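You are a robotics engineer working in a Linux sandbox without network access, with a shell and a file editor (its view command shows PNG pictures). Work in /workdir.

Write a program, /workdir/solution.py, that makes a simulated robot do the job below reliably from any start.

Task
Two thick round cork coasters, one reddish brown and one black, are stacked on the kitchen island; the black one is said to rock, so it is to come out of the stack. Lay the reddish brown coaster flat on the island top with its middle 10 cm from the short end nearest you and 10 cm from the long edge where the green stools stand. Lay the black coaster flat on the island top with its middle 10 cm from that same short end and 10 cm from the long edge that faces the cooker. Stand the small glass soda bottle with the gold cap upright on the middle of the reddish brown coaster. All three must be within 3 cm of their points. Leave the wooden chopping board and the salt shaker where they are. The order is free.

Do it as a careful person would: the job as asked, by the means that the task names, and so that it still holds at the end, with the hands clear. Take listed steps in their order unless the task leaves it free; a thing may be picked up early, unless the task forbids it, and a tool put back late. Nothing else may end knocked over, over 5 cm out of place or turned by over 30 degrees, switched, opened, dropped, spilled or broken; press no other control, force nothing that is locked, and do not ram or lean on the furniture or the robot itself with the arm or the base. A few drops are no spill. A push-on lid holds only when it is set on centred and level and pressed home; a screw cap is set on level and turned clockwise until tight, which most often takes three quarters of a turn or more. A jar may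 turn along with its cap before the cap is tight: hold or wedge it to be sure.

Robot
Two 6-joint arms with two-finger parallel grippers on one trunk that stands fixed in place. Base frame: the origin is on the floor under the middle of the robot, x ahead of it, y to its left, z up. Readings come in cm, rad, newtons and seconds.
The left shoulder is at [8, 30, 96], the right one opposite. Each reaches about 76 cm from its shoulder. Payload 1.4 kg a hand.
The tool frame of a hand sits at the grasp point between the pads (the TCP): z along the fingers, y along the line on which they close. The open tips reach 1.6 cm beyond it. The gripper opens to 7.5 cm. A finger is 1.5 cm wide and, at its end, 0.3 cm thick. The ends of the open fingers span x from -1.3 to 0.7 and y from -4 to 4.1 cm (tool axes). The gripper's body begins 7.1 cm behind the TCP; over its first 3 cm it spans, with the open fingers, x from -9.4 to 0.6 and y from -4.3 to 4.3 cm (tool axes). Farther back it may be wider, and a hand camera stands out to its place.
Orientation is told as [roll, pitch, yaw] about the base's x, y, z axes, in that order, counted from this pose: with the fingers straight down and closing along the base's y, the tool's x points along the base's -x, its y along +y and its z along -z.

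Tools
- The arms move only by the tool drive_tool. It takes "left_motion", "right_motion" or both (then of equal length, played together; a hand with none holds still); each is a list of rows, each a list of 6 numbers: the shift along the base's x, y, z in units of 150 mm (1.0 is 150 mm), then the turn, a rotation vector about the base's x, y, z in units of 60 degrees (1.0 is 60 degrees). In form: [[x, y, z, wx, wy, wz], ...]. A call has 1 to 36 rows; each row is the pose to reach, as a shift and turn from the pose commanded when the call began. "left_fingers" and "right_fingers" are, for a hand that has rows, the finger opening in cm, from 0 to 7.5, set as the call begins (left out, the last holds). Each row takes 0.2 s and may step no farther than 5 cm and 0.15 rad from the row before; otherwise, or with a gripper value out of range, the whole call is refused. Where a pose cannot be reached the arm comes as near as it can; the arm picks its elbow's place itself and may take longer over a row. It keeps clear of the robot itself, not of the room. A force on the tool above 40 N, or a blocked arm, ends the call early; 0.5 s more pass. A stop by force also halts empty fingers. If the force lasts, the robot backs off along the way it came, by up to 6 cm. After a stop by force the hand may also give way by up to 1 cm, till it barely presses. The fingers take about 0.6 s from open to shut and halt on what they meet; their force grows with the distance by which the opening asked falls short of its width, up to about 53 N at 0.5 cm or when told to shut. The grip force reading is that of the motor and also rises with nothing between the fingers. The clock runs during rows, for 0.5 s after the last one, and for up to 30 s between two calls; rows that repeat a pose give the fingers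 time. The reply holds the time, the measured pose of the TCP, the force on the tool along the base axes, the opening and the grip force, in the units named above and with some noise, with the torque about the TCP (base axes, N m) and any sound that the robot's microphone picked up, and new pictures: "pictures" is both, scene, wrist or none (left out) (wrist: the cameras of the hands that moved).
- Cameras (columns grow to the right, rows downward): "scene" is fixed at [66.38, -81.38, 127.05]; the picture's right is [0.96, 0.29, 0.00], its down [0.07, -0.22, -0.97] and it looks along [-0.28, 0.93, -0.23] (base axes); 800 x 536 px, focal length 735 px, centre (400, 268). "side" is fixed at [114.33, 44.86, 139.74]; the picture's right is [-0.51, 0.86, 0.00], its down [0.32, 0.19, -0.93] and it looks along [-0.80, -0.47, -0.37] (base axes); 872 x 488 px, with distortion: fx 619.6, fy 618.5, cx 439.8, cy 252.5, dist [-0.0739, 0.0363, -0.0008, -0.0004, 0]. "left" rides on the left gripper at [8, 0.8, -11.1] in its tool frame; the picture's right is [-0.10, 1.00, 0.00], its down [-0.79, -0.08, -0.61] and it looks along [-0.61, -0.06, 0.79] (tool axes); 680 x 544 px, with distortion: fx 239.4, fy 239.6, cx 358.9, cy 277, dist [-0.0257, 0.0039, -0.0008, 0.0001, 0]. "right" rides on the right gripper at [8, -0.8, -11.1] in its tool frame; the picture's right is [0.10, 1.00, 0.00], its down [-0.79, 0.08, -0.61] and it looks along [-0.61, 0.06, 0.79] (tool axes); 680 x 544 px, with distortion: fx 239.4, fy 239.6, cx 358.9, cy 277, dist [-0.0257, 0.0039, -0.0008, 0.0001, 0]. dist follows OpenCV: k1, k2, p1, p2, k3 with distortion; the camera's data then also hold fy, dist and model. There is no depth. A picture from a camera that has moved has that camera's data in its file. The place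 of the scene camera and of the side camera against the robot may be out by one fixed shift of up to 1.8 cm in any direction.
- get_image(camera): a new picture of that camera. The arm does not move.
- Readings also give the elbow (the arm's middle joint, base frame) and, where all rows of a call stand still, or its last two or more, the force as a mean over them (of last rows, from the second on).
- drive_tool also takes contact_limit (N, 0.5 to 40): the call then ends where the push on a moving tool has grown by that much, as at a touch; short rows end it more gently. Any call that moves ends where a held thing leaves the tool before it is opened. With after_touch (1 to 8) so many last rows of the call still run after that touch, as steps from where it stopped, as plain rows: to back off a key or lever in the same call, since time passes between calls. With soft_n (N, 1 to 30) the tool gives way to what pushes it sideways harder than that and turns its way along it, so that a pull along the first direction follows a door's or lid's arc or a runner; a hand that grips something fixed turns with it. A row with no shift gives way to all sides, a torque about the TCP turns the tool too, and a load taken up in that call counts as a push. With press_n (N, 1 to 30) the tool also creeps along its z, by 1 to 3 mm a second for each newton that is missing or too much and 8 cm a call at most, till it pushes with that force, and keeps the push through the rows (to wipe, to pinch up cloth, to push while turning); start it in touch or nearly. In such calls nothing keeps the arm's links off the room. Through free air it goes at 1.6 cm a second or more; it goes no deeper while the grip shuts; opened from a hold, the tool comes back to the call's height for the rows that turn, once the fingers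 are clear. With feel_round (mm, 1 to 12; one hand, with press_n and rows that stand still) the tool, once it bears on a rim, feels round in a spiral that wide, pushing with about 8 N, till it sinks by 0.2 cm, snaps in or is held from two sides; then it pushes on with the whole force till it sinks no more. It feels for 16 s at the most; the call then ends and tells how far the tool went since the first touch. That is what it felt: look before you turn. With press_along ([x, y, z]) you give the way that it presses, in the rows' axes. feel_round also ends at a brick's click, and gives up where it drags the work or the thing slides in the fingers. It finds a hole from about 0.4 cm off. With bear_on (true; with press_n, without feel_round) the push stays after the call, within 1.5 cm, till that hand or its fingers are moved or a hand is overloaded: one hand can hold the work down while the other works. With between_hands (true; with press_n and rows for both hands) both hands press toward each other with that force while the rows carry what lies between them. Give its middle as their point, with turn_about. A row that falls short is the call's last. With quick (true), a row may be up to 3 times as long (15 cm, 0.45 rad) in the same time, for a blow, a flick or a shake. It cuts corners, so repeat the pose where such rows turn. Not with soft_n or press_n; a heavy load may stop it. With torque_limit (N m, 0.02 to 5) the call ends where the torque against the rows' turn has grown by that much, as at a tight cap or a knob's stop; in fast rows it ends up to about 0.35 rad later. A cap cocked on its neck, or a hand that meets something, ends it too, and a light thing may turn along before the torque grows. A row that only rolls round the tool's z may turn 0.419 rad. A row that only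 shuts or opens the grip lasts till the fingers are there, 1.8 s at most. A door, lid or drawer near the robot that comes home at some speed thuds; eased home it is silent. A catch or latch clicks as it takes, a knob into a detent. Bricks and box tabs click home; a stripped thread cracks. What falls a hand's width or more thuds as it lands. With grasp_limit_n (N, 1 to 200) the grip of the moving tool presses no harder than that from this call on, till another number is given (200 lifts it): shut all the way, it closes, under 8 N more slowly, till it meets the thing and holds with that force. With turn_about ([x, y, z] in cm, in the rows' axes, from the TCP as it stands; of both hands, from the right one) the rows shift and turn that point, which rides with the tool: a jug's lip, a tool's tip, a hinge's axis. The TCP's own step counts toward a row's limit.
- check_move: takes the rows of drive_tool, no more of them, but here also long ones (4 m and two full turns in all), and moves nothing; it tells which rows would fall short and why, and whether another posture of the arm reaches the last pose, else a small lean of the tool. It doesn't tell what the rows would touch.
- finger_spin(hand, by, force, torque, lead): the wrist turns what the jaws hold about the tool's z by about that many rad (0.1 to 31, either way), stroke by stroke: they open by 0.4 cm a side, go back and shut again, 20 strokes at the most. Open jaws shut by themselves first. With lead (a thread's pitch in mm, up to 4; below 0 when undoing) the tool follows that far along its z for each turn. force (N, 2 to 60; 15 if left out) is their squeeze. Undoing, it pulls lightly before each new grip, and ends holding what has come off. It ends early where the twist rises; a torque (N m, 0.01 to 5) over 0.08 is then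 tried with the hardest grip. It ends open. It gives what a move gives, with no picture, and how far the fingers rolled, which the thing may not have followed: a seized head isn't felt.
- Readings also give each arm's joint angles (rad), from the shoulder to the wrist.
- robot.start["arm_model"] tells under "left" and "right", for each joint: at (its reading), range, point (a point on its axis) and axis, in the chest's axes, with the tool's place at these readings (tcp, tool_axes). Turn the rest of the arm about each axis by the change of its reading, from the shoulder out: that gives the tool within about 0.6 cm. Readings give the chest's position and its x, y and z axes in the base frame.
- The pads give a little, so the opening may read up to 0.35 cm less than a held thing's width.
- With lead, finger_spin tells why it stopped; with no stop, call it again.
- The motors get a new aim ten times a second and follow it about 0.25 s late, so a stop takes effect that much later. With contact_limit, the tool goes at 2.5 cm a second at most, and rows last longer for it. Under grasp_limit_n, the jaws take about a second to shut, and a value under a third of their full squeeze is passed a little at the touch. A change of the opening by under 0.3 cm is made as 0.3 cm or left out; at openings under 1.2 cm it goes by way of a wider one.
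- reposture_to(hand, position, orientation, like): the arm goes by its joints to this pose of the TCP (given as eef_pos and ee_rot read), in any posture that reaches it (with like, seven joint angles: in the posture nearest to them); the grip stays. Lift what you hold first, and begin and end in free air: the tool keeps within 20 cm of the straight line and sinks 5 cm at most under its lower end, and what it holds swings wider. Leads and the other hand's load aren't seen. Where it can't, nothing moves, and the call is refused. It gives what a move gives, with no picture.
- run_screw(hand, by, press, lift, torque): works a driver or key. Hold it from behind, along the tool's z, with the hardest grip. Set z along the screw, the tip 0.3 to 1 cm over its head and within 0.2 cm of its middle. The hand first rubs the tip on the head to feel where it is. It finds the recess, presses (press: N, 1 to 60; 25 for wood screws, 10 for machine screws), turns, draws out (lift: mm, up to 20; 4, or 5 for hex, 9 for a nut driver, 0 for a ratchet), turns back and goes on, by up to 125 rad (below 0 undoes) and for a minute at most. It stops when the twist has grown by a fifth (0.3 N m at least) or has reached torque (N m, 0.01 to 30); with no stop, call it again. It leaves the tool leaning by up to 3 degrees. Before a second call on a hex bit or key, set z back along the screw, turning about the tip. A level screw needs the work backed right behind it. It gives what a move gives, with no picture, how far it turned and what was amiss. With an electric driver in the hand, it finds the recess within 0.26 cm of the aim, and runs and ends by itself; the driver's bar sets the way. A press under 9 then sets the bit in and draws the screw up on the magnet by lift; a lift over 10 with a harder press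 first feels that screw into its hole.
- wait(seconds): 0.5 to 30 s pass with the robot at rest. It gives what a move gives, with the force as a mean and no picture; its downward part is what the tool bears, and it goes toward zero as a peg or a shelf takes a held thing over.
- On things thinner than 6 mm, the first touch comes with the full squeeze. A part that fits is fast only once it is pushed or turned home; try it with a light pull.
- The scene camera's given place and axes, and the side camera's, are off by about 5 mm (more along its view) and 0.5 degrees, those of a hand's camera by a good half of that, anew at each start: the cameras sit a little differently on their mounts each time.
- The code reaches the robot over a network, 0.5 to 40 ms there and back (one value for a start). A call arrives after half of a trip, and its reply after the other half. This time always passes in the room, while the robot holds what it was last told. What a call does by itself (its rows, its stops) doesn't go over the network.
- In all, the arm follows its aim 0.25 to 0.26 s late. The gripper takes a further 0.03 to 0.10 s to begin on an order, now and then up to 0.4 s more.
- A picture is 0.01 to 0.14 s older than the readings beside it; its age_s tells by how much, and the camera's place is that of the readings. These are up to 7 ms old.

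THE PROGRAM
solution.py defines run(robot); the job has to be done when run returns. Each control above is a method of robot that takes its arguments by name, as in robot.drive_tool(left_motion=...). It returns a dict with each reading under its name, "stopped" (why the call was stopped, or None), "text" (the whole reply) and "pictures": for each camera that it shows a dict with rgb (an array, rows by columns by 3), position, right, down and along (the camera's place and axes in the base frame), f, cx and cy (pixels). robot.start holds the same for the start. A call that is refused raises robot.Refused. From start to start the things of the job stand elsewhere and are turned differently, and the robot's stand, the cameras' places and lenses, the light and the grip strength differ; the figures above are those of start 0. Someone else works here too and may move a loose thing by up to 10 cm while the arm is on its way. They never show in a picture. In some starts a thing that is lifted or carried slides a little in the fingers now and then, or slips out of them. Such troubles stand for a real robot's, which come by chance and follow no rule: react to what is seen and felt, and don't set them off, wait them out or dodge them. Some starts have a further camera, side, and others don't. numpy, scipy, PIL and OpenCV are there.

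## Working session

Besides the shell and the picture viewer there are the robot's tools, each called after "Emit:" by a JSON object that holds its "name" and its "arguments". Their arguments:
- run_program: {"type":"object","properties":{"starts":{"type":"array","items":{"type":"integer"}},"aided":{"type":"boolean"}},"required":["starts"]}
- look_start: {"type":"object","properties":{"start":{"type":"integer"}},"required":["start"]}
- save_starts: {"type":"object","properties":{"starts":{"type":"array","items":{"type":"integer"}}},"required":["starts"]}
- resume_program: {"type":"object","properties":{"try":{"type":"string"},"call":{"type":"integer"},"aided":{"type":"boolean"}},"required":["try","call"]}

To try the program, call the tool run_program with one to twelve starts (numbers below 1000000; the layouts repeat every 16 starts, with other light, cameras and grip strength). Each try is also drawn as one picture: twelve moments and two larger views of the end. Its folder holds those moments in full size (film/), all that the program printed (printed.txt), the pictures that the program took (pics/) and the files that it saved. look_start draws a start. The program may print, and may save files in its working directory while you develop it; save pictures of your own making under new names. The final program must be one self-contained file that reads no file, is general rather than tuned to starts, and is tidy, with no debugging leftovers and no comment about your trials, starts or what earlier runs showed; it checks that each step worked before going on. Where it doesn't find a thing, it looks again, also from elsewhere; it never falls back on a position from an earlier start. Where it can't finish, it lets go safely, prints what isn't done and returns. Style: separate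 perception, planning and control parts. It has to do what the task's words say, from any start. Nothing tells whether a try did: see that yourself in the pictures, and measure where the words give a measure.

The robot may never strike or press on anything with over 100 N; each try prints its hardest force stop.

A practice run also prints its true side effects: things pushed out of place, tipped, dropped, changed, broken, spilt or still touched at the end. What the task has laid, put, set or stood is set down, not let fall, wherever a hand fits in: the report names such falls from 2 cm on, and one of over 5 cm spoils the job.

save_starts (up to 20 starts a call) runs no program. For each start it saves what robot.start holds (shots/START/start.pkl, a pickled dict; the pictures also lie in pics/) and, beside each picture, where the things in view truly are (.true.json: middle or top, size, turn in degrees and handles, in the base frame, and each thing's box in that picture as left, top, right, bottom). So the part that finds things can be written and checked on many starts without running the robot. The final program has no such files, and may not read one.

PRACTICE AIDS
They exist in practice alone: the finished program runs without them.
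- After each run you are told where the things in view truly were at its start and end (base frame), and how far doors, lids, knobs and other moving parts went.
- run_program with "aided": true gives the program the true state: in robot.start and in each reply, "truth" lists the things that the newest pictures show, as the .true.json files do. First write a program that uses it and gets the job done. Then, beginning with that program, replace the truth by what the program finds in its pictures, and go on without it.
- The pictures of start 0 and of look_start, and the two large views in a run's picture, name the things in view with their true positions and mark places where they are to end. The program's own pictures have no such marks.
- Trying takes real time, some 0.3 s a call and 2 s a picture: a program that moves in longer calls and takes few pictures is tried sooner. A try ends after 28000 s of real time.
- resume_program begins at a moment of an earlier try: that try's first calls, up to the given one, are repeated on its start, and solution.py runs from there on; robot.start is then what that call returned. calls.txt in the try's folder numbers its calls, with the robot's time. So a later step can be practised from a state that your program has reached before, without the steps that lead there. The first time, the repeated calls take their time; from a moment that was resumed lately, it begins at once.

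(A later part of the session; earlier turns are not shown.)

```bash
cd /workdir; cat src/f_plan.py; ls runs/007_start1; sed -n 78,90p runs/007_start1/calls.txt | cut -c1-200
```

```text
# ----------------------------------------------------------------------------------------------
# Planning: room to move
# ----------------------------------------------------------------------------------------------
CABINET = Prism(ISLAND_LENGTH, ISLAND_WIDTH, 0.3, -TABLE_Z, 0, 10.0)
STOOLS = Prism(ISLAND_LENGTH - 16, 24, 8.0, -TABLE_Z, 0.5, 10.0)
ROBOT_BEAM = Prism(20, 80, 1.0, 80, 89.5, 10.0)
ROBOT_POLE = (np.array([0.0, 0.0, 90.0]), np.array([0.0, 0.0, 170.0]), 4.0)
EXTRA_ROOM = {"bottle": 1.5, "shaker": 1.5}
LOAD_POINTS = {"bottle": np.r_[ring(BOTTLE_RADIUS, 0, 10), ring(BOTTLE_RADIUS, 7, 8), ring(CAP_RADIUS, 16, 3)]}
LOAD_POINTS["red"] = LOAD_POINTS["black"] = np.r_[ring(COASTER_RADIUS, 0, 24), ring(5, 0, 8), ring(0, 0, 1),
                                                  ring(COASTER_RADIUS, COASTER_HEIGHT, 24)]
MIN_JOINT_ROOM = 0.05


def rod_gap(points, start, end, radius):
    share = np.clip((points - start) @ (end - start) / ((end - start) @ (end - start)), 0, 1)
    return np.linalg.norm(points - start - share[:, None] * (end - start), axis=1) - radius


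class Room:
    """The space as one arm has it: what it can reach, and how near it comes to anything."""

    def __init__(self, eyes, hand):
        self.hand, self.error = hand, eyes.errors[hand]
        self.solids = {"beam": (ROBOT_BEAM, Pose())}
        for kind, body in eyes.things.items():
            self.solids[kind] = (CABINET if kind == "island" else body.shape, body.pose)
        if "island" in eyes.things:
            self.solids["stools"] = (STOOLS, eyes.things["island"].pose @ Pose([0, eyes.stool_side * ISLAND_WIDTH / 2, 0]))
        other = HANDS[1 - HANDS.index(hand)]
        tool, chain = eyes.errors[other].locate(read_joints(eyes.reading, other))
        self.rods = arm_rods(tool, chain) + [(tool.at([-4.4, 0, -8]), tool.at([-1, 0, -3]), 8.0), ROBOT_POLE]
        self.rods = [(start, end, radius + 2.0) for start, end, radius in self.rods]

    def gap(self, points, ignore=()):
        """The distance of each point from the nearest obstacle."""
        gaps = [shape.gap(pose.local(points)) - EXTRA_ROOM.get(kind, 0)
                for kind, (shape, pose) in self.solids.items() if kind not in ignore]
        return np.min(gaps + [rod_gap(points, *rod) for rod in self.rods], axis=0)

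    def clearance(self, joints, opening, ignore=()):
        """How near gripper and arm come to an obstacle; the fingers may come near the things to ignore."""
        tool, chain = self.error.locate(joints)
        fingers = tool.at(gripper_points(round(opening, 1)))
        rods = arm_rods(tool, chain)[1:]
        points = np.concatenate([np.linspace(start, end, 6) for start, end, _ in rods])
        radii = np.repeat([radius for _, _, radius in rods], 6)
        own_base = rod_gap(points[12:], ARM_BASE[self.hand] - 8 * UP, chain[0], 4.5) - radii[12:]
        return min(self.gap(fingers, ignore).min(), (self.gap(points, ignore) - radii).min(), own_base.min())

    def ease(self, poses):
        """The least joint room over these tool poses."""
        return min(joint_room(self.error.joints_for(pose)) for pose in poses)

    def least_clearance(self, poses, opening, ignore=()):
        return min(self.clearance(self.error.joints_for(pose), opening, ignore) for pose in poses)

    def route(self, start, goal, opening):
        """Joint waypoints from start to goal that keep clear: direct, or over one or two waypoints."""
        start_room, goal_room = (min(3.0, self.clearance(end, opening)) - 0.3 for end in (start, goal))

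        def clear(points):
            legs = [np.linspace(a, b, int(np.abs(a - b).max() / 0.05) + 2) for a, b in zip(points, points[1:])]
            path = np.concatenate(legs)
            for joints in path[np.argsort(np.arange(len(path)) % 6, kind="stable")]:
                needed = min(2.7, start_room + 4 * np.abs(joints - start).max(), goal_room + 4 * np.abs(joints - goal).max())
                if self.clearance(joints, opening) < needed:
                    return False
            return True

        def raised(joints, height):
            lifted = self.error.joints_for(self.error.locate(joints)[0].shifted(height * UP))
            return joints if lifted is None else np.clip(lifted, JOINT_LOW, JOINT_HIGH)

        random = np.random.default_rng(0)
        detours = [[]] + [[raised(start, a), raised(goal, b)] for a, b in itertools.product((0, 6, 12, 20), repeat=2)]
        for size in np.linspace(0.2, 0.8, 150):
            middle = np.clip((start + goal) / 2 + random.normal(0, size, 6) * [0.7, 0.7, 0.7, 1, 0.6, 0.6], JOINT_LOW + 0.1, JOINT_HIGH - 0.1)
            detours.append([raised(start, random.choice([0, 8])), middle, raised(goal, random.choice([0, 8]))])
        for detour in detours:
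            if clear([start, *detour, goal]):
                return [*detour, goal]
        raise Trouble(f"the {self.hand} arm has no free way")

    def carry_path(self, kind, grip, start, end, opening):
        """Tool poses that take a held thing from above start to above end, no higher than it has to be."""
        first, last = start @ grip, end @ grip
        count = int(max(np.linalg.norm(last.pos - first.pos) / 2, np.linalg.norm(first.step_to(last)[3:]) / 0.08)) + 2
        path, heights = [], []
        for share in np.linspace(0, 1, count):
            rot = start.toward(end, share).rot
            tool = Pose(first.toward(last, share).pos - rot @ grip.pos, rot)
            low = (tool @ grip).at(LOAD_POINTS[kind])[:, 2].min()
            for rise in np.arange(TABLE_Z + 1.5 - low, 25, 0.5):
                lifted = tool.shifted(rise * UP)
                joints = self.error.joints_for(lifted)
                if (joint_room(joints) > 0.02 and self.gap((lifted @ grip).at(LOAD_POINTS[kind]), [kind]).min() > 1.45
                        and self.clearance(joints, opening, [kind]) > 1.5):
                    break
            else:
                return None
            path.append(tool)
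            heights.append(lifted.pos[2])
        heights = [max(height - 0.8 * max(0, abs(index - other) - 1) for other, height in enumerate(heights))
                   for index in range(count)]
        path = [Pose([*tool.pos[:2], height], tool.rot) for tool, height in zip(path, heights)]
        return path if self.ease(path) > 0 else None


# ----------------------------------------------------------------------------------------------
# Planning: ways to take and set down the things
# ----------------------------------------------------------------------------------------------
PINCH_OPENING, RELEASE_OPENING = 5.2, 4.6
NECK_HEIGHT = 13.8
AZIMUTHS = np.radians(np.arange(-90, 91, 5))


def lower_tip_at(tip, azimuth, dip, roll, opening):
    """The tool pose with fingers closing vertically that has the lower finger's pad end at this point."""
    rot = pointing(azimuth, dip, roll)
    return Pose(tip - rot @ [0, -np.sign(roll) * opening / 2, TIP_REACH], rot)


class RimPinch:
    """Taking a coaster by a part of its rim that overhangs, one finger under it and one over it."""
    opening = PINCH_OPENING

    def __init__(self, kind, hand, azimuth, roll, dip=0):
        self.kind, self.hand, self.azimuth, self.roll, self.dip = kind, hand, azimuth, roll, dip
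        self.depth = 0.0

    def overhang(self, room):
        """How deep a fingertip can go under the rim."""
        way = heading(self.azimuth)
        depths = np.arange(0, 3.05, 0.1)
        tips = room.solids[self.kind][1].pos - 0.9 * UP + np.outer(depths - COASTER_RADIUS, way)
        free = np.min([room.gap(tips + side * np.cross(UP, way), [self.kind]) for side in (-0.6, 0.6)], axis=0) > 0.05
        return depths[-1] if free.all() else depths[np.argmin(free)] - 0.1

    def aim(self, room):
        """Work out the tool's poses for the coaster as it lies now."""
        self.depth = min(self.overhang(room), 2.4)
        way = heading(self.azimuth)
        rim = room.solids[self.kind][1].pos - COASTER_RADIUS * way

        def pose(depth, height, dip=self.dip):
            return lower_tip_at(rim + depth * way + height * UP, self.azimuth, dip, self.roll, self.opening)

        self.hover, self.ready, self.close = pose(-5, 6), pose(-3.5, -0.9), pose(-0.8, -0.9)
        self.inside, self.hold = pose(self.depth, -0.9), pose(self.depth + 0.1, -0.1, max(self.dip - 7, 5))
        self.lifted = pose(self.depth, 1.5, 2)
        self.poses = [self.hover, self.ready, self.inside, self.hold, self.lifted]
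        return self

    def grip(self):
        """The pose that the coaster will have in the tool."""
        level = Pose(rot=pointing(0, 0, self.roll)).inverse()
        return level @ Pose([COASTER_RADIUS + TIP_REACH - self.depth, 0, -COASTER_HEIGHT / 2])

    def set_down(self, goal, azimuth, grip):
        return RimRelease(goal, azimuth, self.roll, grip)


class RimRelease:
    """Laying a pinched coaster down: far edge first, then the near edge rides down on the lower finger."""
    opening = RELEASE_OPENING

    def __init__(self, goal, azimuth, roll, grip):
        self.azimuth, way = azimuth, heading(azimuth)
        turned = Pose(rot=pointing(azimuth, 12, roll))
        coaster = turned @ grip
        shift = goal - coaster.pos
        shift[2] = goal[2] - coaster.at(LOAD_POINTS["red"])[:, 2].min()
        self.down = turned.shifted(shift)
        tip = self.down.at([0, -np.sign(roll) * COASTER_HEIGHT / 2, TIP_REACH])
        tip[2] = goal[2] + 0.65
        self.tipped = lower_tip_at(tip - 0.4 * way, azimuth, 32, roll, self.opening)
        self.out = self.tipped.shifted(-(COASTER_RADIUS - (goal - tip) @ way + 2.0) * way)
        self.away = self.out.shifted(6 * UP)
        self.poses = [self.down, self.tipped, self.out, self.away]


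class NeckGrasp:
    """Taking the standing bottle by its neck, under the cap."""
    kind, opening = "bottle", FULL_OPEN

    def __init__(self, hand, azimuth, dip):
        self.hand, self.azimuth, self.dip = hand, azimuth, dip

    def aim(self, room):
        self.bottle = Pose(room.solids["bottle"][1].pos)
        self.hold = Pose(self.bottle.pos + NECK_HEIGHT * UP, pointing(self.azimuth, self.dip))
        way = heading(self.azimuth)
        self.ready = self.hold.shifted(-6 * way)
        self.hover = self.hold.shifted(-11 * way + 3 * UP)
        self.lifted = self.hold.shifted(1.8 * UP - 0.8 * way)
        self.poses = [self.hover, self.ready, self.hold, self.lifted]
        return self

    def grip(self):
        return self.hold.inverse() @ self.bottle

    @staticmethod
    def set_down(goal, azimuth, grip):
        return NeckRelease(goal, azimuth, grip)


class NeckRelease:
    """Standing the held bottle upright on a point."""
    opening = FULL_OPEN

    def __init__(self, goal, azimuth, grip):
        self.azimuth = azimuth
        upright = Pose(goal) @ grip.inverse()
        self.down = Pose(goal, turn_z(azimuth - bearing(upright.rot[:, 2]))) @ grip.inverse()
        self.out = self.down.shifted(-5 * heading(azimuth))
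        self.away = self.out.shifted(-2 * heading(azimuth) + 6 * UP)
        self.poses = [self.down, self.out, self.away]


def rank_set_downs(room, grasp, goal, grip):
    """The workable ways to set down what this grasp holds, best first, each with its merit."""
    ranked = []
    for azimuth in AZIMUTHS:
        release = grasp.set_down(goal, azimuth, grip)
        ease = room.ease(release.poses)
        if ease > MIN_JOINT_ROOM:
            ranked.append((4 * min(ease, 0.3) - 0.3 * abs(release.azimuth - grasp.azimuth), release))
    for merit, release in sorted(ranked, key=lambda option: -option[0]):
        if (room.least_clearance(release.poses[:-1], release.opening, [grasp.kind]) > -0.1
                and room.least_clearance([release.away], release.opening, [grasp.kind]) > 2.5):
            yield merit, release


def rank_pinches(rooms, kind):
    ranked = []
    for hand, azimuth, roll in itertools.product(HANDS, AZIMUTHS, (90, -90)):
        room = rooms[hand]
        overhang = RimPinch(kind, hand, azimuth, roll).overhang(room)
        if overhang < 1.3:
            continue
        for dip in (5, 9, 13, 17, 21):
            pinch = RimPinch(kind, hand, azimuth, roll, dip).aim(room)
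            ease = room.ease(pinch.poses)
            if (ease > MIN_JOINT_ROOM and room.least_clearance([pinch.hover, pinch.ready], pinch.opening) > 1.0
                    and room.least_clearance([pinch.inside.shifted(-0.8 * heading(azimuth)), pinch.lifted], pinch.opening, [kind]) > 0.7):
                ranked.append((4 * min(ease, 0.3) + 2.0 * min(overhang, 2.0) + 0.5 * overhang - 0.03 * dip, pinch))
                break
    return sorted(ranked, key=lambda option: -option[0])


def rank_neck_grasps(rooms):
    ranked = []
    for hand, azimuth, dip in itertools.product(HANDS, AZIMUTHS, (-5, 3, 10, 18, 28, 40)):
        room = rooms[hand]
        grasp = NeckGrasp(hand, azimuth, dip).aim(room)
        ease = room.ease(grasp.poses)
        if ease > MIN_JOINT_ROOM and room.least_clearance(grasp.poses, grasp.opening, ["bottle"]) > 1.5:
            ranked.append((4 * min(ease, 0.5) - 0.02 * abs(dip - 12), grasp))
    return sorted(ranked, key=lambda option: -option[0])


def plan_transfer(eyes, kind, goal):
    """The best grasp from which the thing can also be carried to its goal and set down, or None."""
    rooms = {hand: Room(eyes, hand) for hand in HANDS}
    grasps = rank_neck_grasps(rooms) if kind == "bottle" else rank_pinches(rooms, kind)
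    options = []
    for merit, grasp in grasps[:70]:
        for release_merit, release in itertools.islice(rank_set_downs(rooms[grasp.hand], grasp, goal, grasp.grip()), 1):
            across = abs(goal[1] - ARM_BASE[grasp.hand][1])
            options.append((merit + release_merit - 0.02 * across, grasp, release))
    for _, grasp, release in sorted(options, key=lambda option: -option[0]):
        if rooms[grasp.hand].carry_path(kind, grasp.grip(), grasp.lifted, release.down, COASTER_HEIGHT):
            grasp.release = release
            return grasp
    return None


calls.txt
film
film.png
log.pkl
log.txt
pics
printed.txt
solution.py
78 110.5 s drive_tool
79 114.9 s drive_tool
80 116.0 s drive_tool
81 119.2 s drive_tool
82 120.9 s drive_tool
83 123.8 s drive_tool
84 124.9 s wait
85 124.9 s get_image
86 125.0 s get_image
87 125.0 s get_image
88 125.1 s get_image
89 130.7 s drive_tool
90 131.8 s wait
```

```bash
cd /workdir; cat src/c_vision.py
```

```text
# ----------------------------------------------------------------------------------------------
# Perception: shapes
# ----------------------------------------------------------------------------------------------
class Prism:
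    """An upright slab with a rounded-rectangle footprint, centred on its origin; also a cylinder."""

    def __init__(self, length, width, corner, low, high, spacing):
        self.core, self.corner, self.low, self.high = np.array([length, width]) / 2 - corner, corner, low, high
        points, normals = [], []
        signs = [(1, 1), (-1, 1), (-1, -1), (1, -1)]
        for quarter, sign in enumerate(signs):
            centre, following = self.core * sign, self.core * signs[(quarter + 1) % 4]
            count = max(1, round(corner * np.pi / 2 / spacing))
            for angle in (quarter + (np.arange(count) + 0.5) / count) * np.pi / 2:
                normals.append(heading(angle))
                points.append(np.r_[centre, 0] + corner * normals[-1])
            count = round(np.linalg.norm(following - centre) / spacing)
            for share in (np.arange(count) + 0.5) / max(count, 1):
                normals.append(heading((quarter + 1) * np.pi / 2))
                points.append(np.r_[centre + share * (following - centre), 0] + corner * normals[-1])
        self.ring, self.normals = np.array(points), np.array(normals)

    def edges(self, eye):
        """Visible edge points, their directions, their outward directions, and which lie on the silhouette."""
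        facing = np.einsum("ij,ij->i", eye - self.ring, self.normals) > 0
        parts = []
        for level, sign in ((self.high, 1), (self.low, -1)):
            face_seen = sign * (eye[2] - level) > 0
            keep = facing | face_seen
            parts.append((self.ring[keep] + level * UP, np.cross(UP, self.normals[keep]),
                          self.normals[keep] + sign * UP, facing[keep] != face_seen))
        if not self.core.any():
            spread = np.arccos(min(1.0, self.corner / max(np.hypot(eye[0], eye[1]), 1e-6)))
            levels = np.linspace(self.low, self.high, 6)[1:-1, None]
            for sign in (1, -1):
                normal = heading(bearing(eye) + sign * spread)
                parts.append((self.corner * normal + levels * UP, np.tile(UP, (4, 1)), np.tile(normal, (4, 1)),
                              np.ones(4, bool)))
        return [np.concatenate(column) for column in zip(*parts)]

    def footprint_gap(self, points):
        """Signed distance of points from the footprint's outline."""
        beyond = np.abs(points[..., :2]) - self.core
        return np.linalg.norm(np.maximum(beyond, 0), axis=-1) + np.minimum(beyond.max(axis=-1), 0) - self.corner

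    def gap(self, points):
        """Signed distance of points from the solid."""
        side = self.footprint_gap(points)
        face = np.maximum(self.low - points[..., 2], points[..., 2] - self.high)
        return np.hypot(np.maximum(side, 0), np.maximum(face, 0)) + np.minimum(np.maximum(side, face), 0)


class BottleGlass:
    """The bottle's glass, a solid of revolution standing on its origin."""

    def edges(self, eye):
        levels = np.arange(BOTTLE_PROFILE[0, 0], BOTTLE_PROFILE[-1, 0], 0.5)
        radii = np.interp(levels, *BOTTLE_PROFILE.T)
        slopes = np.gradient(radii, levels)
        cosine = (radii + slopes * (eye[2] - levels)) / max(np.hypot(eye[0], eye[1]), 1e-6)
        keep = np.abs(cosine) < 0.8
        angles = bearing(eye) + np.concatenate([np.arccos(cosine[keep]), -np.arccos(cosine[keep])])
        levels, radii, slopes = (np.tile(column[keep], 2)[:, None] for column in (levels, radii, slopes))
        normals = np.c_[np.cos(angles), np.sin(angles), np.zeros(len(angles))]
        return radii * normals + levels * UP, unit(slopes * normals + UP), normals, np.ones(len(angles), bool)

    def gap(self, points):
        side = np.linalg.norm(points[..., :2], axis=-1) - np.interp(points[..., 2], *BOTTLE_PROFILE.T)
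        face = np.maximum(-points[..., 2], points[..., 2] - BOTTLE_HEIGHT)
        return np.hypot(np.maximum(side, 0), np.maximum(face, 0)) + np.minimum(np.maximum(side, face), 0)


class FingerOutline:
    """The outline of the fully open fingers as a hand's own camera sees it, in tool axes."""
    LINES = np.array([[[0.37, 4.21, 1.39], [0.37, 4.60, -0.79]], [[0.37, 4.77, -1.23], [0.07, 6.54, -4.69]],
                      [[-0.90, 3.75, 1.29], [-3.66, 3.75, -2.97]]])

    def edges(self, eye):
        parts = []
        for (start, end), outward in zip(self.LINES, (1, 1, -1)):
            for side in (1, -1):
                points = np.linspace(start, end, round(np.linalg.norm(end - start) / 0.3)) * [1, side, 1]
                parts.append((points, np.tile(unit(points[-1] - points[0]), (len(points), 1)),
                              np.tile([0.0, side * outward, 0.0], (len(points), 1)), np.ones(len(points), bool)))
        return [np.concatenate(column) for column in zip(*parts)]


def cylinder(radius, low, high, spacing):
    return Prism(2 * radius, 2 * radius, radius, low, high, spacing)


COASTER_SHAPE = cylinder(COASTER_RADIUS - 0.08, 0, COASTER_HEIGHT, 0.5)
# For each kind of thing: its parts as (shape, material). A thing's origin is the middle of its underside,
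# the island's that of its top. The outlines allow for how rounded edges look in a picture.
PARTS = {
    "island": [(Prism(ISLAND_LENGTH + 1.0, ISLAND_WIDTH + 0.6, 0.3, -ISLAND_SLAB, 0.15, 1.0), "wood")],
    "board": [(Prism(BOARD_LENGTH - 0.5, BOARD_WIDTH - 0.5, 1.5, 0, BOARD_HEIGHT, 0.7), "board")],
    "red": [(COASTER_SHAPE, "red")],
    "black": [(COASTER_SHAPE, "black")],
    "bottle": [(BottleGlass(), "glass"), (cylinder(CAP_RADIUS, BOTTLE_HEIGHT - CAP_HEIGHT, BOTTLE_HEIGHT, 0.3), "gold")],
    "shaker": [(cylinder(SHAKER_RADIUS, 0, SHAKER_HEIGHT, 0.7), "glass")],
    "fingers": [(FingerOutline(), "finger")],
}


class Body:
    """Something whose pose is estimated: the estimate, and what was expected before looking."""

    def __init__(self, kind, pose):
        self.kind, self.pose = kind, pose
        self.expect()

    def expect(self, shift=0.0, rise=0.0, tilt=0.0, spin=0.0, pivot=None):
        """Take the estimate as expected, uncertain by so many cm and degrees; all zero holds it fixed."""
        sizes = np.r_[shift, shift, rise, np.radians([tilt, tilt, spin])]
        self.expected, self.spread = self.pose, np.diag(sizes)[:, sizes > 0]
        if pivot is not None:
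            self.spread[:3] += np.cross(self.spread[3:].T, self.pos - pivot).T
        return self

    @property
    def pos(self):
        return self.pose.pos

    @property
    def tilt(self):
        return np.degrees(np.arccos(np.clip(self.pose.rot[2, 2], -1, 1)))

    @property
    def shape(self):
        return PARTS[self.kind][0][0]

    def gap(self, points):
        return self.shape.gap(self.pose.local(points))

    def surprise(self):
        """The estimate's departure from the expected pose in units of the spread, for the free axes."""
        return np.linalg.pinv(self.spread) @ self.expected.step_to(self.pose)


# ----------------------------------------------------------------------------------------------
# Perception: pictures
# ----------------------------------------------------------------------------------------------
def likeness(material, colour):
    """How much colours (log brightness, log red/green, log green/blue) look like a material, 0 to 1."""
    light, red, yellow = np.moveaxis(colour, -1, 0)
    if material == "red":
        return ramp(red - 0.7 * yellow, 0.17, 0.30)
    if material == "black":
        return ramp(red + 0.5 * yellow, 0.27, 0.14) * ramp(red, -0.2, -0.1) * ramp(light, 5.0, 4.6)
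    if material == "finger":
        return ramp(np.abs(red) + np.abs(yellow), 0.4, 0.25)
    if material == "gold":
        return ramp(yellow - 0.4 * red, 0.17, 0.4) * ramp(red, 0.1, 0.25)
    if material == "board":
        return ramp(yellow, 0.12, 0.3) * ramp(red, 0.1, 0.2) * ramp(red - 0.7 * yellow, 0.25, 0.15)
    if material == "timber":
        return ramp(yellow, 0.2, 0.55) * ramp(red - 0.7 * yellow, 0.25, 0.15)
    if material == "wood":
        return ramp(red, 0.03, 0.1) * ramp(red, 0.5, 0.38) * ramp(yellow, 0.55, 0.38) * ramp(light, 3.5, 3.9)
    if material == "green":
        return ramp(red, 0.02, -0.05) * ramp(yellow, 0.0, 0.06)
    if material == "white":
        return ramp(np.abs(red) + np.abs(yellow), 0.25, 0.12) * ramp(light, 4.3, 4.8)
    return np.ones_like(light)


def picture_pose(picture):
    return Pose(picture["position"], np.array([picture["right"], picture["down"], picture["along"]]).T)


class View:
    """One picture. Its camera sits at `mount` on `carrier`, a Body: a hand's tool, or a fixed camera itself."""

    def __init__(self, picture, carrier, mount):
        self.carrier, self.mount = carrier, mount
        self.focal = np.array([picture["f"], picture.get("fy", picture["f"])])
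        self.centre = np.array([picture["cx"], picture["cy"]]) - 0.5
        self.distortion = np.asarray(picture.get("dist", np.zeros(5)), float)
        log = np.log(cv2.GaussianBlur(picture["rgb"].astype(np.float32), (0, 0), 0.6) + 16)
        self.colour = np.dstack([log.mean(axis=2), log[..., 0] - log[..., 1], log[..., 1] - log[..., 2]])
        self.robot_depth = np.full(log.shape[:2], np.inf, np.float32)

    @property
    def camera(self):
        return self.carrier.pose @ self.mount

    def project(self, points):
        """Pixels and depths of points."""
        local = self.camera.local(points)
        depth = local[..., 2]
        x, y = (np.clip(local[..., axis] / np.maximum(depth, 0.1), -3, 3) for axis in (0, 1))
        k1, k2, p1, p2, k3 = self.distortion
        r2 = x * x + y * y
        scale = 1 + r2 * (k1 + r2 * (k2 + r2 * k3))
        bent = np.stack([x * scale + 2 * p1 * x * y + p2 * (r2 + 2 * x * x),
                         y * scale + p1 * (r2 + 2 * y * y) + 2 * p2 * x * y], axis=-1)
        return bent * self.focal + self.centre, depth

    def mask(self, corners, radius=0.0):
        """Mark the picture as covered by the robot within the hull of these corners, widened by a radius."""
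        pixels, depth = self.project(corners)
        ahead = depth > max(radius, 1.0)
        if ahead.sum() < 2 or np.abs(pixels[ahead]).max() > 3000:
            return
        pixels, depth = pixels[ahead], depth[ahead]
        rim = pixels[:, None] + ring(1, 0, 8)[:, :2] * (radius * self.focal[0] / depth + 3)[:, None, None]
        cover = np.zeros(self.robot_depth.shape, np.uint8)
        cv2.fillConvexPoly(cover, cv2.convexHull(rim.reshape(-1, 2).astype(np.int32)), 1)
        self.robot_depth[cover > 0] = np.minimum(self.robot_depth[cover > 0], depth.min() - radius)

    def shows(self, pixels, depth):
        """Which of these projected points are in the picture and not behind the robot."""
        size = np.array(self.robot_depth.shape[::-1])
        inside = (depth > 3) & (pixels > 3).all(axis=-1) & (pixels < size - 4).all(axis=-1)
        column, row = np.moveaxis(np.clip(pixels, 0, size - 1).astype(int), -1, 0)
        return inside & (depth < self.robot_depth[row, column])

    def colours(self, pixels):
        """Interpolated colours at a two-dimensional array of pixels."""
        return cv2.remap(self.colour, pixels.astype(np.float32), None, cv2.INTER_LINEAR,
                         borderMode=cv2.BORDER_REPLICATE)

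    def sample(self, points):
        """The colours at a two-dimensional array of points, and which of the points the picture shows."""
        pixels, depth = self.project(points)
        return self.colours(pixels), self.shows(pixels, depth)


# ----------------------------------------------------------------------------------------------
# Perception: fitting shapes to edges
# ----------------------------------------------------------------------------------------------
EDGE_NOISE = {"wood": 1.5, "board": 3.0, "red": 1.0, "black": 1.2, "glass": 1.5, "gold": 1.0, "finger": 1.0}  # px
SAMPLE_SPACING = 5.0  # px


class Contour:
    """Points on the visible edges of one part of a body in one view, with the picture's edges near them."""

    def __init__(self, view, body, shape, material, others, reach):
        self.view, self.body, self.material = view, body, material
        eye = view.camera.pos
        points, along, outward, silhouette = shape.edges(body.pose.local(eye))
        world = body.pose.at(points)
        pixels, depth = view.project(world)
        keep = view.shows(pixels, depth)
        for other in others:
            if keep.any():
                keep[keep] = ~hidden_by(other, world[keep], eye)
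        travelled = np.cumsum(np.r_[0, np.linalg.norm(np.diff(pixels, axis=0), axis=1)])
        keep &= np.diff(np.r_[-1, travelled // (SAMPLE_SPACING / (2 if material == "gold" else 1))]) > 0
        self.points, self.pixels, self.silhouette = points[keep], pixels[keep], silhouette[keep]
        self.offsets = np.arange(-reach, reach + 1.0)
        if len(self.points):
            tangent, out = (view.project(body.pose.at(self.points + 0.05 * way[keep]))[0] - self.pixels
                            for way in (along, outward))
            normals = unit(tangent)[:, ::-1] * [1, -1]
            self.normals = normals * np.where(np.einsum("ij,ij->i", normals, out) < 0, -1, 1)[:, None]
            self.strength = self.measure(depth[keep])

    def measure(self, depth):
        """Edge strength (0 to 1) for each point at each offset along its normal."""
        pad = 4
        offsets = np.arange(self.offsets[0] - pad, self.offsets[-1] + pad + 1)
        line = self.pixels[:, None] + offsets[None, :, None] * self.normals[:, None]
        across = self.normals[:, None, ::-1] * [1, -1]
        colour = np.mean([self.view.colours(line + shift * across) for shift in (-2, -1, 0, 1, 2)], axis=0)

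        def at(shift):
            return colour[:, pad + shift:colour.shape[1] - pad + shift]

        contrast = np.linalg.norm((at(1) + 0.5 * at(2) - at(-1) - 0.5 * at(-2)) / 1.5 * [1, 2.5, 2], axis=-1)
        band = (1, 2) if self.material == "gold" else (2, 3, 4)
        inner, outer = (likeness(self.material, np.mean([at(sign * k) for k in band], axis=0)) for sign in (-1, 1))
        if self.material in ("red", "black", "gold"):
            fitting = np.where(self.silhouette[:, None], inner * (1 - 0.7 * outer), 0.6 * inner * outer)
        else:
            fitting = (0.15 + 0.85 * inner) * np.where(self.silhouette[:, None], 1.0, 0.15 + 0.85 * outer)
        seen = self.view.shows(line[:, pad:-pad], depth[:, None])
        return contrast / (contrast + 0.12) * fitting * seen

    def position(self):
        """Where the points lie along their normals with the present estimates, in px."""
        pixels = self.view.project(self.body.pose.at(self.points))[0]
        return np.einsum("ij,ij->i", pixels - self.pixels, self.normals)

    def slopes(self, columns, count):
        """How position() changes with the free pose axes, each in units of its spread."""
        world = self.body.pose.at(self.points)
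        here = self.view.project(world)[0]
        pull = np.stack([np.einsum("ij,ij->i", self.view.project(world + 0.01 * axis)[0] - here, self.normals)
                         for axis in np.eye(3)], axis=1) / 0.01
        slopes = np.zeros((len(world), count))
        for body, sign in ((self.body, 1), (self.view.carrier, -1)):
            if body in columns:
                slopes[:, columns[body]] = sign * np.c_[pull, np.cross(world - body.pos, pull)] @ body.spread
        return slopes

    def nearest_edges(self, width):
        """For each point the offset and the strength of the best edge within about `width` px of it."""
        strength = self.strength
        peaks = (strength[:, 1:-1] >= strength[:, :-2]) & (strength[:, 1:-1] > strength[:, 2:])
        closeness = np.exp(-0.5 * ((self.offsets[1:-1] - self.position()[:, None]) / width) ** 2)
        best = np.argmax(strength[:, 1:-1] * peaks * closeness, axis=1)
        rows = np.arange(len(best))
        before, top, after = (strength[rows, best + k] for k in range(3))
        fine = np.clip(0.5 * (after - before) / np.maximum(2 * top - before - after, 1e-6), -0.5, 0.5)
        return self.offsets[best + 1] + fine, top * peaks[rows, best]


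def hidden_by(body, points, eye):
    """Which points a body hides from the eye."""
    rays = eye - points
    lengths = np.linalg.norm(rays, axis=1, keepdims=True)
    nearest = np.einsum("ij,ij->i", body.pos - points, rays / lengths)[:, None]
    steps = np.clip(nearest + np.linspace(-20, 20, 41), 0.6, lengths)
    return body.gap(points[:, None] + steps[..., None] * (rays / lengths)[:, None]).min(axis=1) < 0.1


class Fit:
    """Adjusts the free poses of bodies and cameras until the bodies' edges lie on the pictures' edges."""

    def __init__(self, views, bodies, others=()):
        self.views, self.bodies = views, bodies
        self.solids = [body for body in dict.fromkeys([*bodies, *others]) if body.kind not in ("island", "fingers")]
        self.columns, self.count = {}, 0
        for body in bodies + [view.carrier for view in views]:
            size = body.spread.shape[1]
            if size and body not in self.columns:
                self.columns[body] = slice(self.count, self.count + size)
                self.count += size
        self.contours, self.normal = [], np.eye(self.count)

    def trace(self, reach):
        self.contours = []
        for view, body in itertools.product(self.views, self.bodies):
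            others = [other for other in self.solids if other is not body]
            for shape, material in PARTS[body.kind]:
                contour = Contour(view, body, shape, material, others, reach)
                if len(contour.points) > 2:
                    self.contours.append(contour)

    def surprise(self):
        return np.concatenate([body.surprise() for body in self.columns])

    def apply(self, step):
        for body, columns in self.columns.items():
            body.pose = body.pose.stepped(body.spread @ step[columns])

    def search(self, reach):
        """A wide random search that narrows round after round; it gets past edges that merely lie nearer."""
        self.trace(reach)
        if not self.contours:
            return self
        slopes = np.concatenate([contour.slopes(self.columns, self.count) for contour in self.contours])
        strength = np.concatenate([c.strength / EDGE_NOISE[c.material] for c in self.contours]).astype(np.float32)
        rows, start = np.arange(len(strength)), self.surprise()
        random = np.random.default_rng(0)
        mean, scatter = -start, np.eye(self.count)
        for blur in np.geomspace(reach / 7, 1.0, 14):
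            size = 2 * int(blur / 2) + 1
            table = cv2.GaussianBlur(cv2.dilate(strength, np.ones((1, size))), (0, 1), blur * 0.6)
            trials = random.multivariate_normal(mean, scatter, 700, method="cholesky")
            places = np.clip(np.rint(trials @ slopes.T).astype(int) + reach, 0, 2 * reach)
            scores = table[rows, places].sum(axis=1) - 0.5 * ((trials + start) ** 2).sum(axis=1)
            best = trials[np.argsort(-scores)[:60]]
            mean = best.mean(axis=0)
            scatter = 0.85 * np.atleast_2d(np.cov(best.T)) + 0.25 * scatter
        self.apply(mean)
        return self

    def refine(self, widths=(4.0, 2.5, 1.5)):
        """Robust least squares on the nearest edges."""
        for width in widths:
            self.trace(int(2.5 * width) + 2)
            for _ in range(3 if self.count else 0):
                self.normal, gradient = np.eye(self.count), -self.surprise()
                for contour in self.contours:
                    target, strength = contour.nearest_edges(width)
                    miss = target - contour.position()
                    weight = strength / (1 + (miss / width) ** 2) ** 2 / EDGE_NOISE[contour.material] ** 2
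                    slopes = contour.slopes(self.columns, self.count)
                    self.normal += slopes.T @ (slopes * weight[:, None])
                    gradient += slopes.T @ (weight * miss)
                self.apply(np.linalg.solve(self.normal, gradient))
        return self

    def doubt(self, body):
        """The covariance left in a body's pose. Neighbouring edge points err together, so each counts in part."""
        identity = np.eye(self.count)
        columns = self.columns[body]
        left = np.linalg.inv(identity + (self.normal - identity) / 10)[columns, columns]
        return body.spread @ left @ body.spread.T

    def evidence(self, body=None, view=None):
        """The summed clearness (0 to 1 each) of the edges under the silhouette points, and their number."""
        total, count = 0.0, 0
        for contour in self.contours:
            if body in (None, contour.body) and view in (None, contour.view):
                target, strength = contour.nearest_edges(1.5)
                clearness = ramp(strength, 0.2, 0.6) * np.exp(-0.5 * ((target - contour.position()) / 1.5) ** 2)
                total, count = total + clearness[contour.silhouette].sum(), count + contour.silhouette.sum()
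        return total, count

    def match(self, body=None, view=None):
        total, count = self.evidence(body, view)
        return total / max(count, 8)
```

Emit:
{"name": "resume_program", "arguments": {"try": "007_start1", "call": 83, "aided": true}}

```text
start 1: the program ran to its end; ended at 254 s after 89 calls; force stops 0; side effects: none; picture: runs/008_start1/film.png
truly, at the start (base frame, cm): cork trivet middle [57.6, -0.7, 96.4], turned -180.0 degrees; island top top [101.0, -0.5, 90.0], turned 0.0 degrees; cork trivet middle [58.6, -2.4, 94.0], turned -180.0 degrees; amber soda bottle middle [78.1, 28.8, 98.2], turned -12.0 degrees; right stool seat middle [65.9, 25.8, 74.7], slid to 13.5 (shut 0.0, open 14.0)
truly, at the end (base frame, cm): cork trivet middle [55.2, 21.7, 91.2], turned 178.0 degrees; island top top [101.0, -0.5, 90.0], turned 0.0 degrees; cork trivet middle [52.2, -20.6, 91.2], turned 159.0 degrees; amber soda bottle middle [78.1, 28.8, 98.2], turned -12.0 degrees; chopping board middle [69.3, -0.6, 91.4], turned 180.0 degrees; right stool seat middle [65.9, 25.8, 74.7], slid to 13.5 (shut 0.0, open 14.0); salt shaker middle [93.1, 0.0, 94.4], turned 180.0 degrees
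truly, parts that move: right stool seat slides from 0 (shut) to 140 (open) mm: 135 at the start, 135 to 135 on the way, 135 at the end
```

```bash
cd /workdir; cut -c1-260 runs/008_start1/log.txt
```

```text
#1 126 l move<survey n2 p[ 33.7  30.6 124.3] dip40 e[-0. -0.  0.]0.0 f[ 1. -0. -0.] w7.51 
#2 127 r move<survey n2 p[ 33.  -31.7 127.9] dip33 e[-0.  0.  0.]0.1 f[ 2.  1. -0.] w7.51 
#3 128 l travel<survey n4 p[ 33.   24.8 117. ] dip53 e[ 0.  -0.2  0. ]0.6 f[2. 1. 1.] w7.51 
#4 130 r travel<survey n5 p[ 32.7 -25.1 116.9] dip52 e[-0.3 -0.1 -0.1]1.2 f[ 1. -0.  1.] w7.51 
L0 left:0.74(1.3,2.8) right:0.50(3.2,6.2) scene:0.65 side:0.60 | red[49.  25.5 90. ]t0m0.78 black[ 49.3 -24.3  90. ]t0m0.69 bottle[79.6 29.6 90. ]t0m0.67 | TRUE ambe[78.1, 28.8, 98.2]t0 cork[47.8, 24.6, 91.2]t0 cork[48.4, -24.8, 91.2]t0
#10 143 l travel<survey n4 p[ 32.9  30.1 122.8] dip42 e[-0.1  0.1 -0.2]0.5 f[-1. -1. -3.] w7.51 
#11 145 r travel<survey n4 p[ 33.4 -29.9 123.4] dip41 e[0.3 0.1 0.5]1.5 f[-1.  2. -7.] w7.51 
L1 left:0.77(0.2,0.6) right:0.73(2.5,3.8) scene:0.84 side:0.73 | red[48.8 25.6 90. ]t0m0.92 black[ 49.3 -24.3  90. ]t0m0.85 bottle[79.5 29.6 90. ]t0m0.61 | TRUE ambe[78.1, 28.8, 98.2]t0 cork[47.8, 24.6, 91.2]t0 cork[48.4, -24.8, 91.2]t0
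#17 150 r travel n9 p[ 47.8 -24.5 100.9] dip55 e[-0.5 -0.1  0.1]0.8 f[ 1. -1.  2.] w0.0 
L2 right:0.81(2.4,1.9) scene:0.81 | red[48.7 25.8 90. ]t0m0.92 black[ 49.2 -24.1  90. ]t0m0.88 bottle[79.4 29.8 90. ]t0m0.64 | TRUE ambe[78.1, 28.8, 98.2]t0 cork[47.8, 24.6, 91.2]t0 cork[48.4, -24.8, 91.2]t0
#21 157 r move<reach n19 p[ 48.4 -24.2  94.2] dip57 e[ 0.3  0.  -0.3]1.5 f[4. 1. 2.] w0.0 
#22 158 r move<reach n3 p[ 48.3 -24.2  94.3] dip55 e[ 0.1  0.1 -0.1]0.3 f[4. 0. 2.] w0.0 
#23 159 r move n3 p[ 48.5 -24.2  94.1] dip54 e[0.3 0.  0.5]1.6 f[ 3. -0.  5.] w0.0 
#24 161 r  n8 p[ 48.6 -24.2  94.1] dip52 e[0.1 0.  0. ]1.2 f[ 1. -1.  6.] w0.0 
#25 165 r move n18 p[ 57.7 -23.5  93.7] dip48 e[ 0.9  0.6 -0.2]4.8 f[-5.  1.  6.] w0.0 
L3 right:0.60(0.4,0.5) scene:0.85 left:0.82(0.1,0.2) side:0.72 | red[48.7 25.6 90. ]t0m0.91 bottle[79.5 29.5 90. ]t0m0.62 black[ 58.5 -23.4  90. ]t0m0.83 | TRUE ambe[78.1, 28.8, 98.2]t0 cork[47.8, 24.6, 91.2]t0 cork[57.4, -23.9, 91.2]t0
#32 174 r move<reach n15 p[ 56.1 -24.   96. ] dip54 e[-1.6 -0.3 -4.1]6.8 f[-3. -0. -3.] w0.0 
#33 176 r move<reach n9 p[ 57.9 -23.9  98.9] dip49 e[-0.  -0.2 -1. ]1.6 f[ 1. -0. -0.] w0.0 
L4 right:0.68(0.5,0.5) scene:0.86 | red[48.7 25.7 90. ]t0m0.94 bottle[79.5 29.6 90. ]t0m0.66 black[ 58.2 -23.4  90. ]t0m0.87 | TRUE ambe[78.1, 28.8, 98.2]t0 cork[47.8, 24.6, 91.2]t0 cork[57.2, -23.9, 91.2]t0
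#37 179 r travel n2 p[ 57.4 -23.6 102.4] dip52 e[ 0.1 -0.2  1.7]2.8 f[-5. -1. -3.] w0.0 
L5 right:0.81(0.2,0.2) scene:0.85 | red[48.7 25.8 90. ]t0m0.93 bottle[79.5 29.7 90. ]t0m0.63 black[ 58.2 -23.3  90. ]t0m0.92 | TRUE ambe[78.1, 28.8, 98.2]t0 cork[47.8, 24.6, 91.2]t0 cork[57.2, -23.9, 91.2]t0
#41 185 r move<reach n19 p[ 57.3 -23.4  94.4] dip56 e[0.1 0.  0.1]0.6 f[ 0. -0.  1.] w0.0 
#42 187 r move n7 p[ 58.1 -23.3  93.7] dip52 e[0.8 0.1 1.9]2.8 f[1. 0. 8.] w0.0 
#43 192 r move n20 p[ 52.  -20.3  94. ] dip49 e[ 1.7 -0.2  0.5]3.8 f[ 5. -0.  4.] w0.0 
L6 right:0.64(0.6,0.6) scene:0.77 | red[48.7 25.6 90. ]t0m0.96 bottle[79.4 29.7 90. ]t0m0.63 black[ 53.9 -21.1  90. ]t0m0.82 | TRUE ambe[78.1, 28.8, 98.2]t0 cork[47.8, 24.6, 91.2]t0 cork[53.1, -21.6, 91.2]t0
#47 197 r move<reach n15 p[ 49.1 -21.2  96.5] dip56 e[-2.5 -0.2 -3.9]8.0 f[-4. -2. -4.] w0.0 
#48 200 r move<reach n11 p[ 51.7 -20.8  99.9] dip49 e[-0.3  0.2 -0.1]0.8 f[ 0. -0. -2.] w0.0 
L7 right:0.74(0.5,0.8) scene:0.81 | red[48.7 25.7 90. ]t0m0.95 bottle[79.5 29.6 90. ]t0m0.63 black[ 52.7 -21.   90. ]t0m0.87 | TRUE ambe[78.1, 28.8, 98.2]t0 cork[47.8, 24.6, 91.2]t0 cork[51.8, -21.6, 91.2]t0
#52 204 r travel n4 p[ 52.1 -21.  101.8] dip63 e[0.1 0.2 0.9]1.7 f[-6. -0. -4.] w0.0 
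L8 right:0.82(0.4,0.2) scene:0.82 | red[48.8 25.7 90. ]t0m0.92 bottle[79.4 29.8 90. ]t0m0.64 black[ 52.6 -21.   90. ]t0m0.87 | TRUE ambe[78.1, 28.8, 98.2]t0 cork[47.8, 24.6, 91.2]t0 cork[51.8, -21.6, 91.2]t0
#56 210 r move<reach n18 p[ 52.  -21.1  94.5] dip66 e[ 0.1 -0.   0. ]0.4 f[3. 0. 2.] w0.0 
#57 211 r move n3 p[ 52.  -21.1  94. ] dip64 e[ 0.1 -0.   0.1]0.7 f[3. 2. 5.] w0.0 
#58 213 r  n8 p[ 51.9 -21.1  93.9] dip64 e[ 0.  -0.1 -0. ]0.5 f[2. 1. 8.] w0.0 
#59 216 r move n14 p[ 53.1 -17.   93.8] dip60 e[ 1. -2.  0.]5.0 f[-5. -5.  6.] w0.0 
L9 right:0.65(0.8,0.7) scene:0.76 | red[48.6 25.7 90. ]t0m0.92 bottle[79.4 29.7 90. ]t0m0.63 black[ 53.2 -20.   90. ]t0m0.81 | TRUE ambe[78.1, 28.8, 98.2]t0 cork[47.8, 24.6, 91.2]t0 cork[52.3, -20.6, 91.2]t0
#63 222 r move<reach n15 p[ 52.2 -16.3  97.4] dip64 e[-0.9  1.5 -2.9]4.7 f[-5. -4. -3.] w0.0 
#64 224 r move<reach n9 p[ 52.9 -17.   99.1] dip62 e[-0.2  0.7 -1.1]2.1 f[-0.  0. -2.] w0.0 
#65 226 r move<reach n4 p[ 53.4 -17.6 100.3] dip60 e[0.2 0.1 0.2]0.3 f[4. 2. 2.] w0.0 
L10 right:0.81(0.8,0.8) scene:0.81 | red[48.7 25.7 90. ]t0m0.90 bottle[79.4 29.7 90. ]t0m0.63 black[ 53.1 -20.   90. ]t0m0.90 | TRUE ambe[78.1, 28.8, 98.2]t0 cork[47.8, 24.6, 91.2]t0 cork[52.2, -20.6, 91.2]t0
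#69 230 l travel n10 p[ 47.6  25.5 101.4] dip54 e[-0.2 -0.2  0.6]0.9 f[1. 0. 2.] w0.0 
L11 left:0.75(0.2,0.5) scene:0.82 | red[48.7 25.6 90. ]t0m0.90 bottle[79.4 29.6 90. ]t0m0.73 black[ 53.  -20.1  90. ]t0m0.78 | TRUE ambe[78.1, 28.8, 98.2]t0 cork[47.8, 24.6, 91.2]t0 cork[52.2, -20.6, 91.2]t0
#73 236 l move<reach n17 p[47.7 25.6 94.4] dip55 e[ 0. -0. -0.]0.3 f[-0.  0.  1.] w0.0 
#74 238 l move n7 p[49.1 25.6 94.1] dip51 e[ 1.4 -0.1  2.2]4.1 f[-2.  0.  8.] w0.0 
#75 242 l move n18 p[55.8 22.4 94.1] dip52 e[-0.3  0.7  0. ]0.9 f[-5.  3.  4.] w0.0 
L12 left:0.60(0.3,0.7) scene:0.79 right:0.82(0.1,0.2) side:0.73 | bottle[79.4 29.7 90. ]t0m0.62 black[ 53.1 -20.   90. ]t0m0.91 red[56.3 22.6 90. ]t0m0.78 | TRUE ambe[78.1, 28.8, 98.2]t0 cork[52.2, -20.6, 91.2]t0 cork[55.2, 21.7, 91.2]t0 cork[55.3, 21.7, 91.2]
#82 251 l move<reach n15 p[54.9 22.  97.4] dip55 e[-1.1 -0.3 -2.7]4.3 f[-4.  2. -2.] w0.0 
#83 253 l move<reach n8 p[56.  22.2 99.4] dip52 e[-0.1 -0.2 -0.7]1.4 f[-0.  0. -2.] w0.0 
L13 left:0.75(0.4,0.7) scene:0.81 | bottle[79.5 29.6 90. ]t0m0.71 black[ 53.1 -19.9  90. ]t0m0.88 red[56.2 22.6 90. ]t0m0.80 | TRUE ambe[78.1, 28.8, 98.2]t0 cork[52.2, -20.6, 91.2]t0 cork[55.2, 21.7, 91.2]t0
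real 289
```

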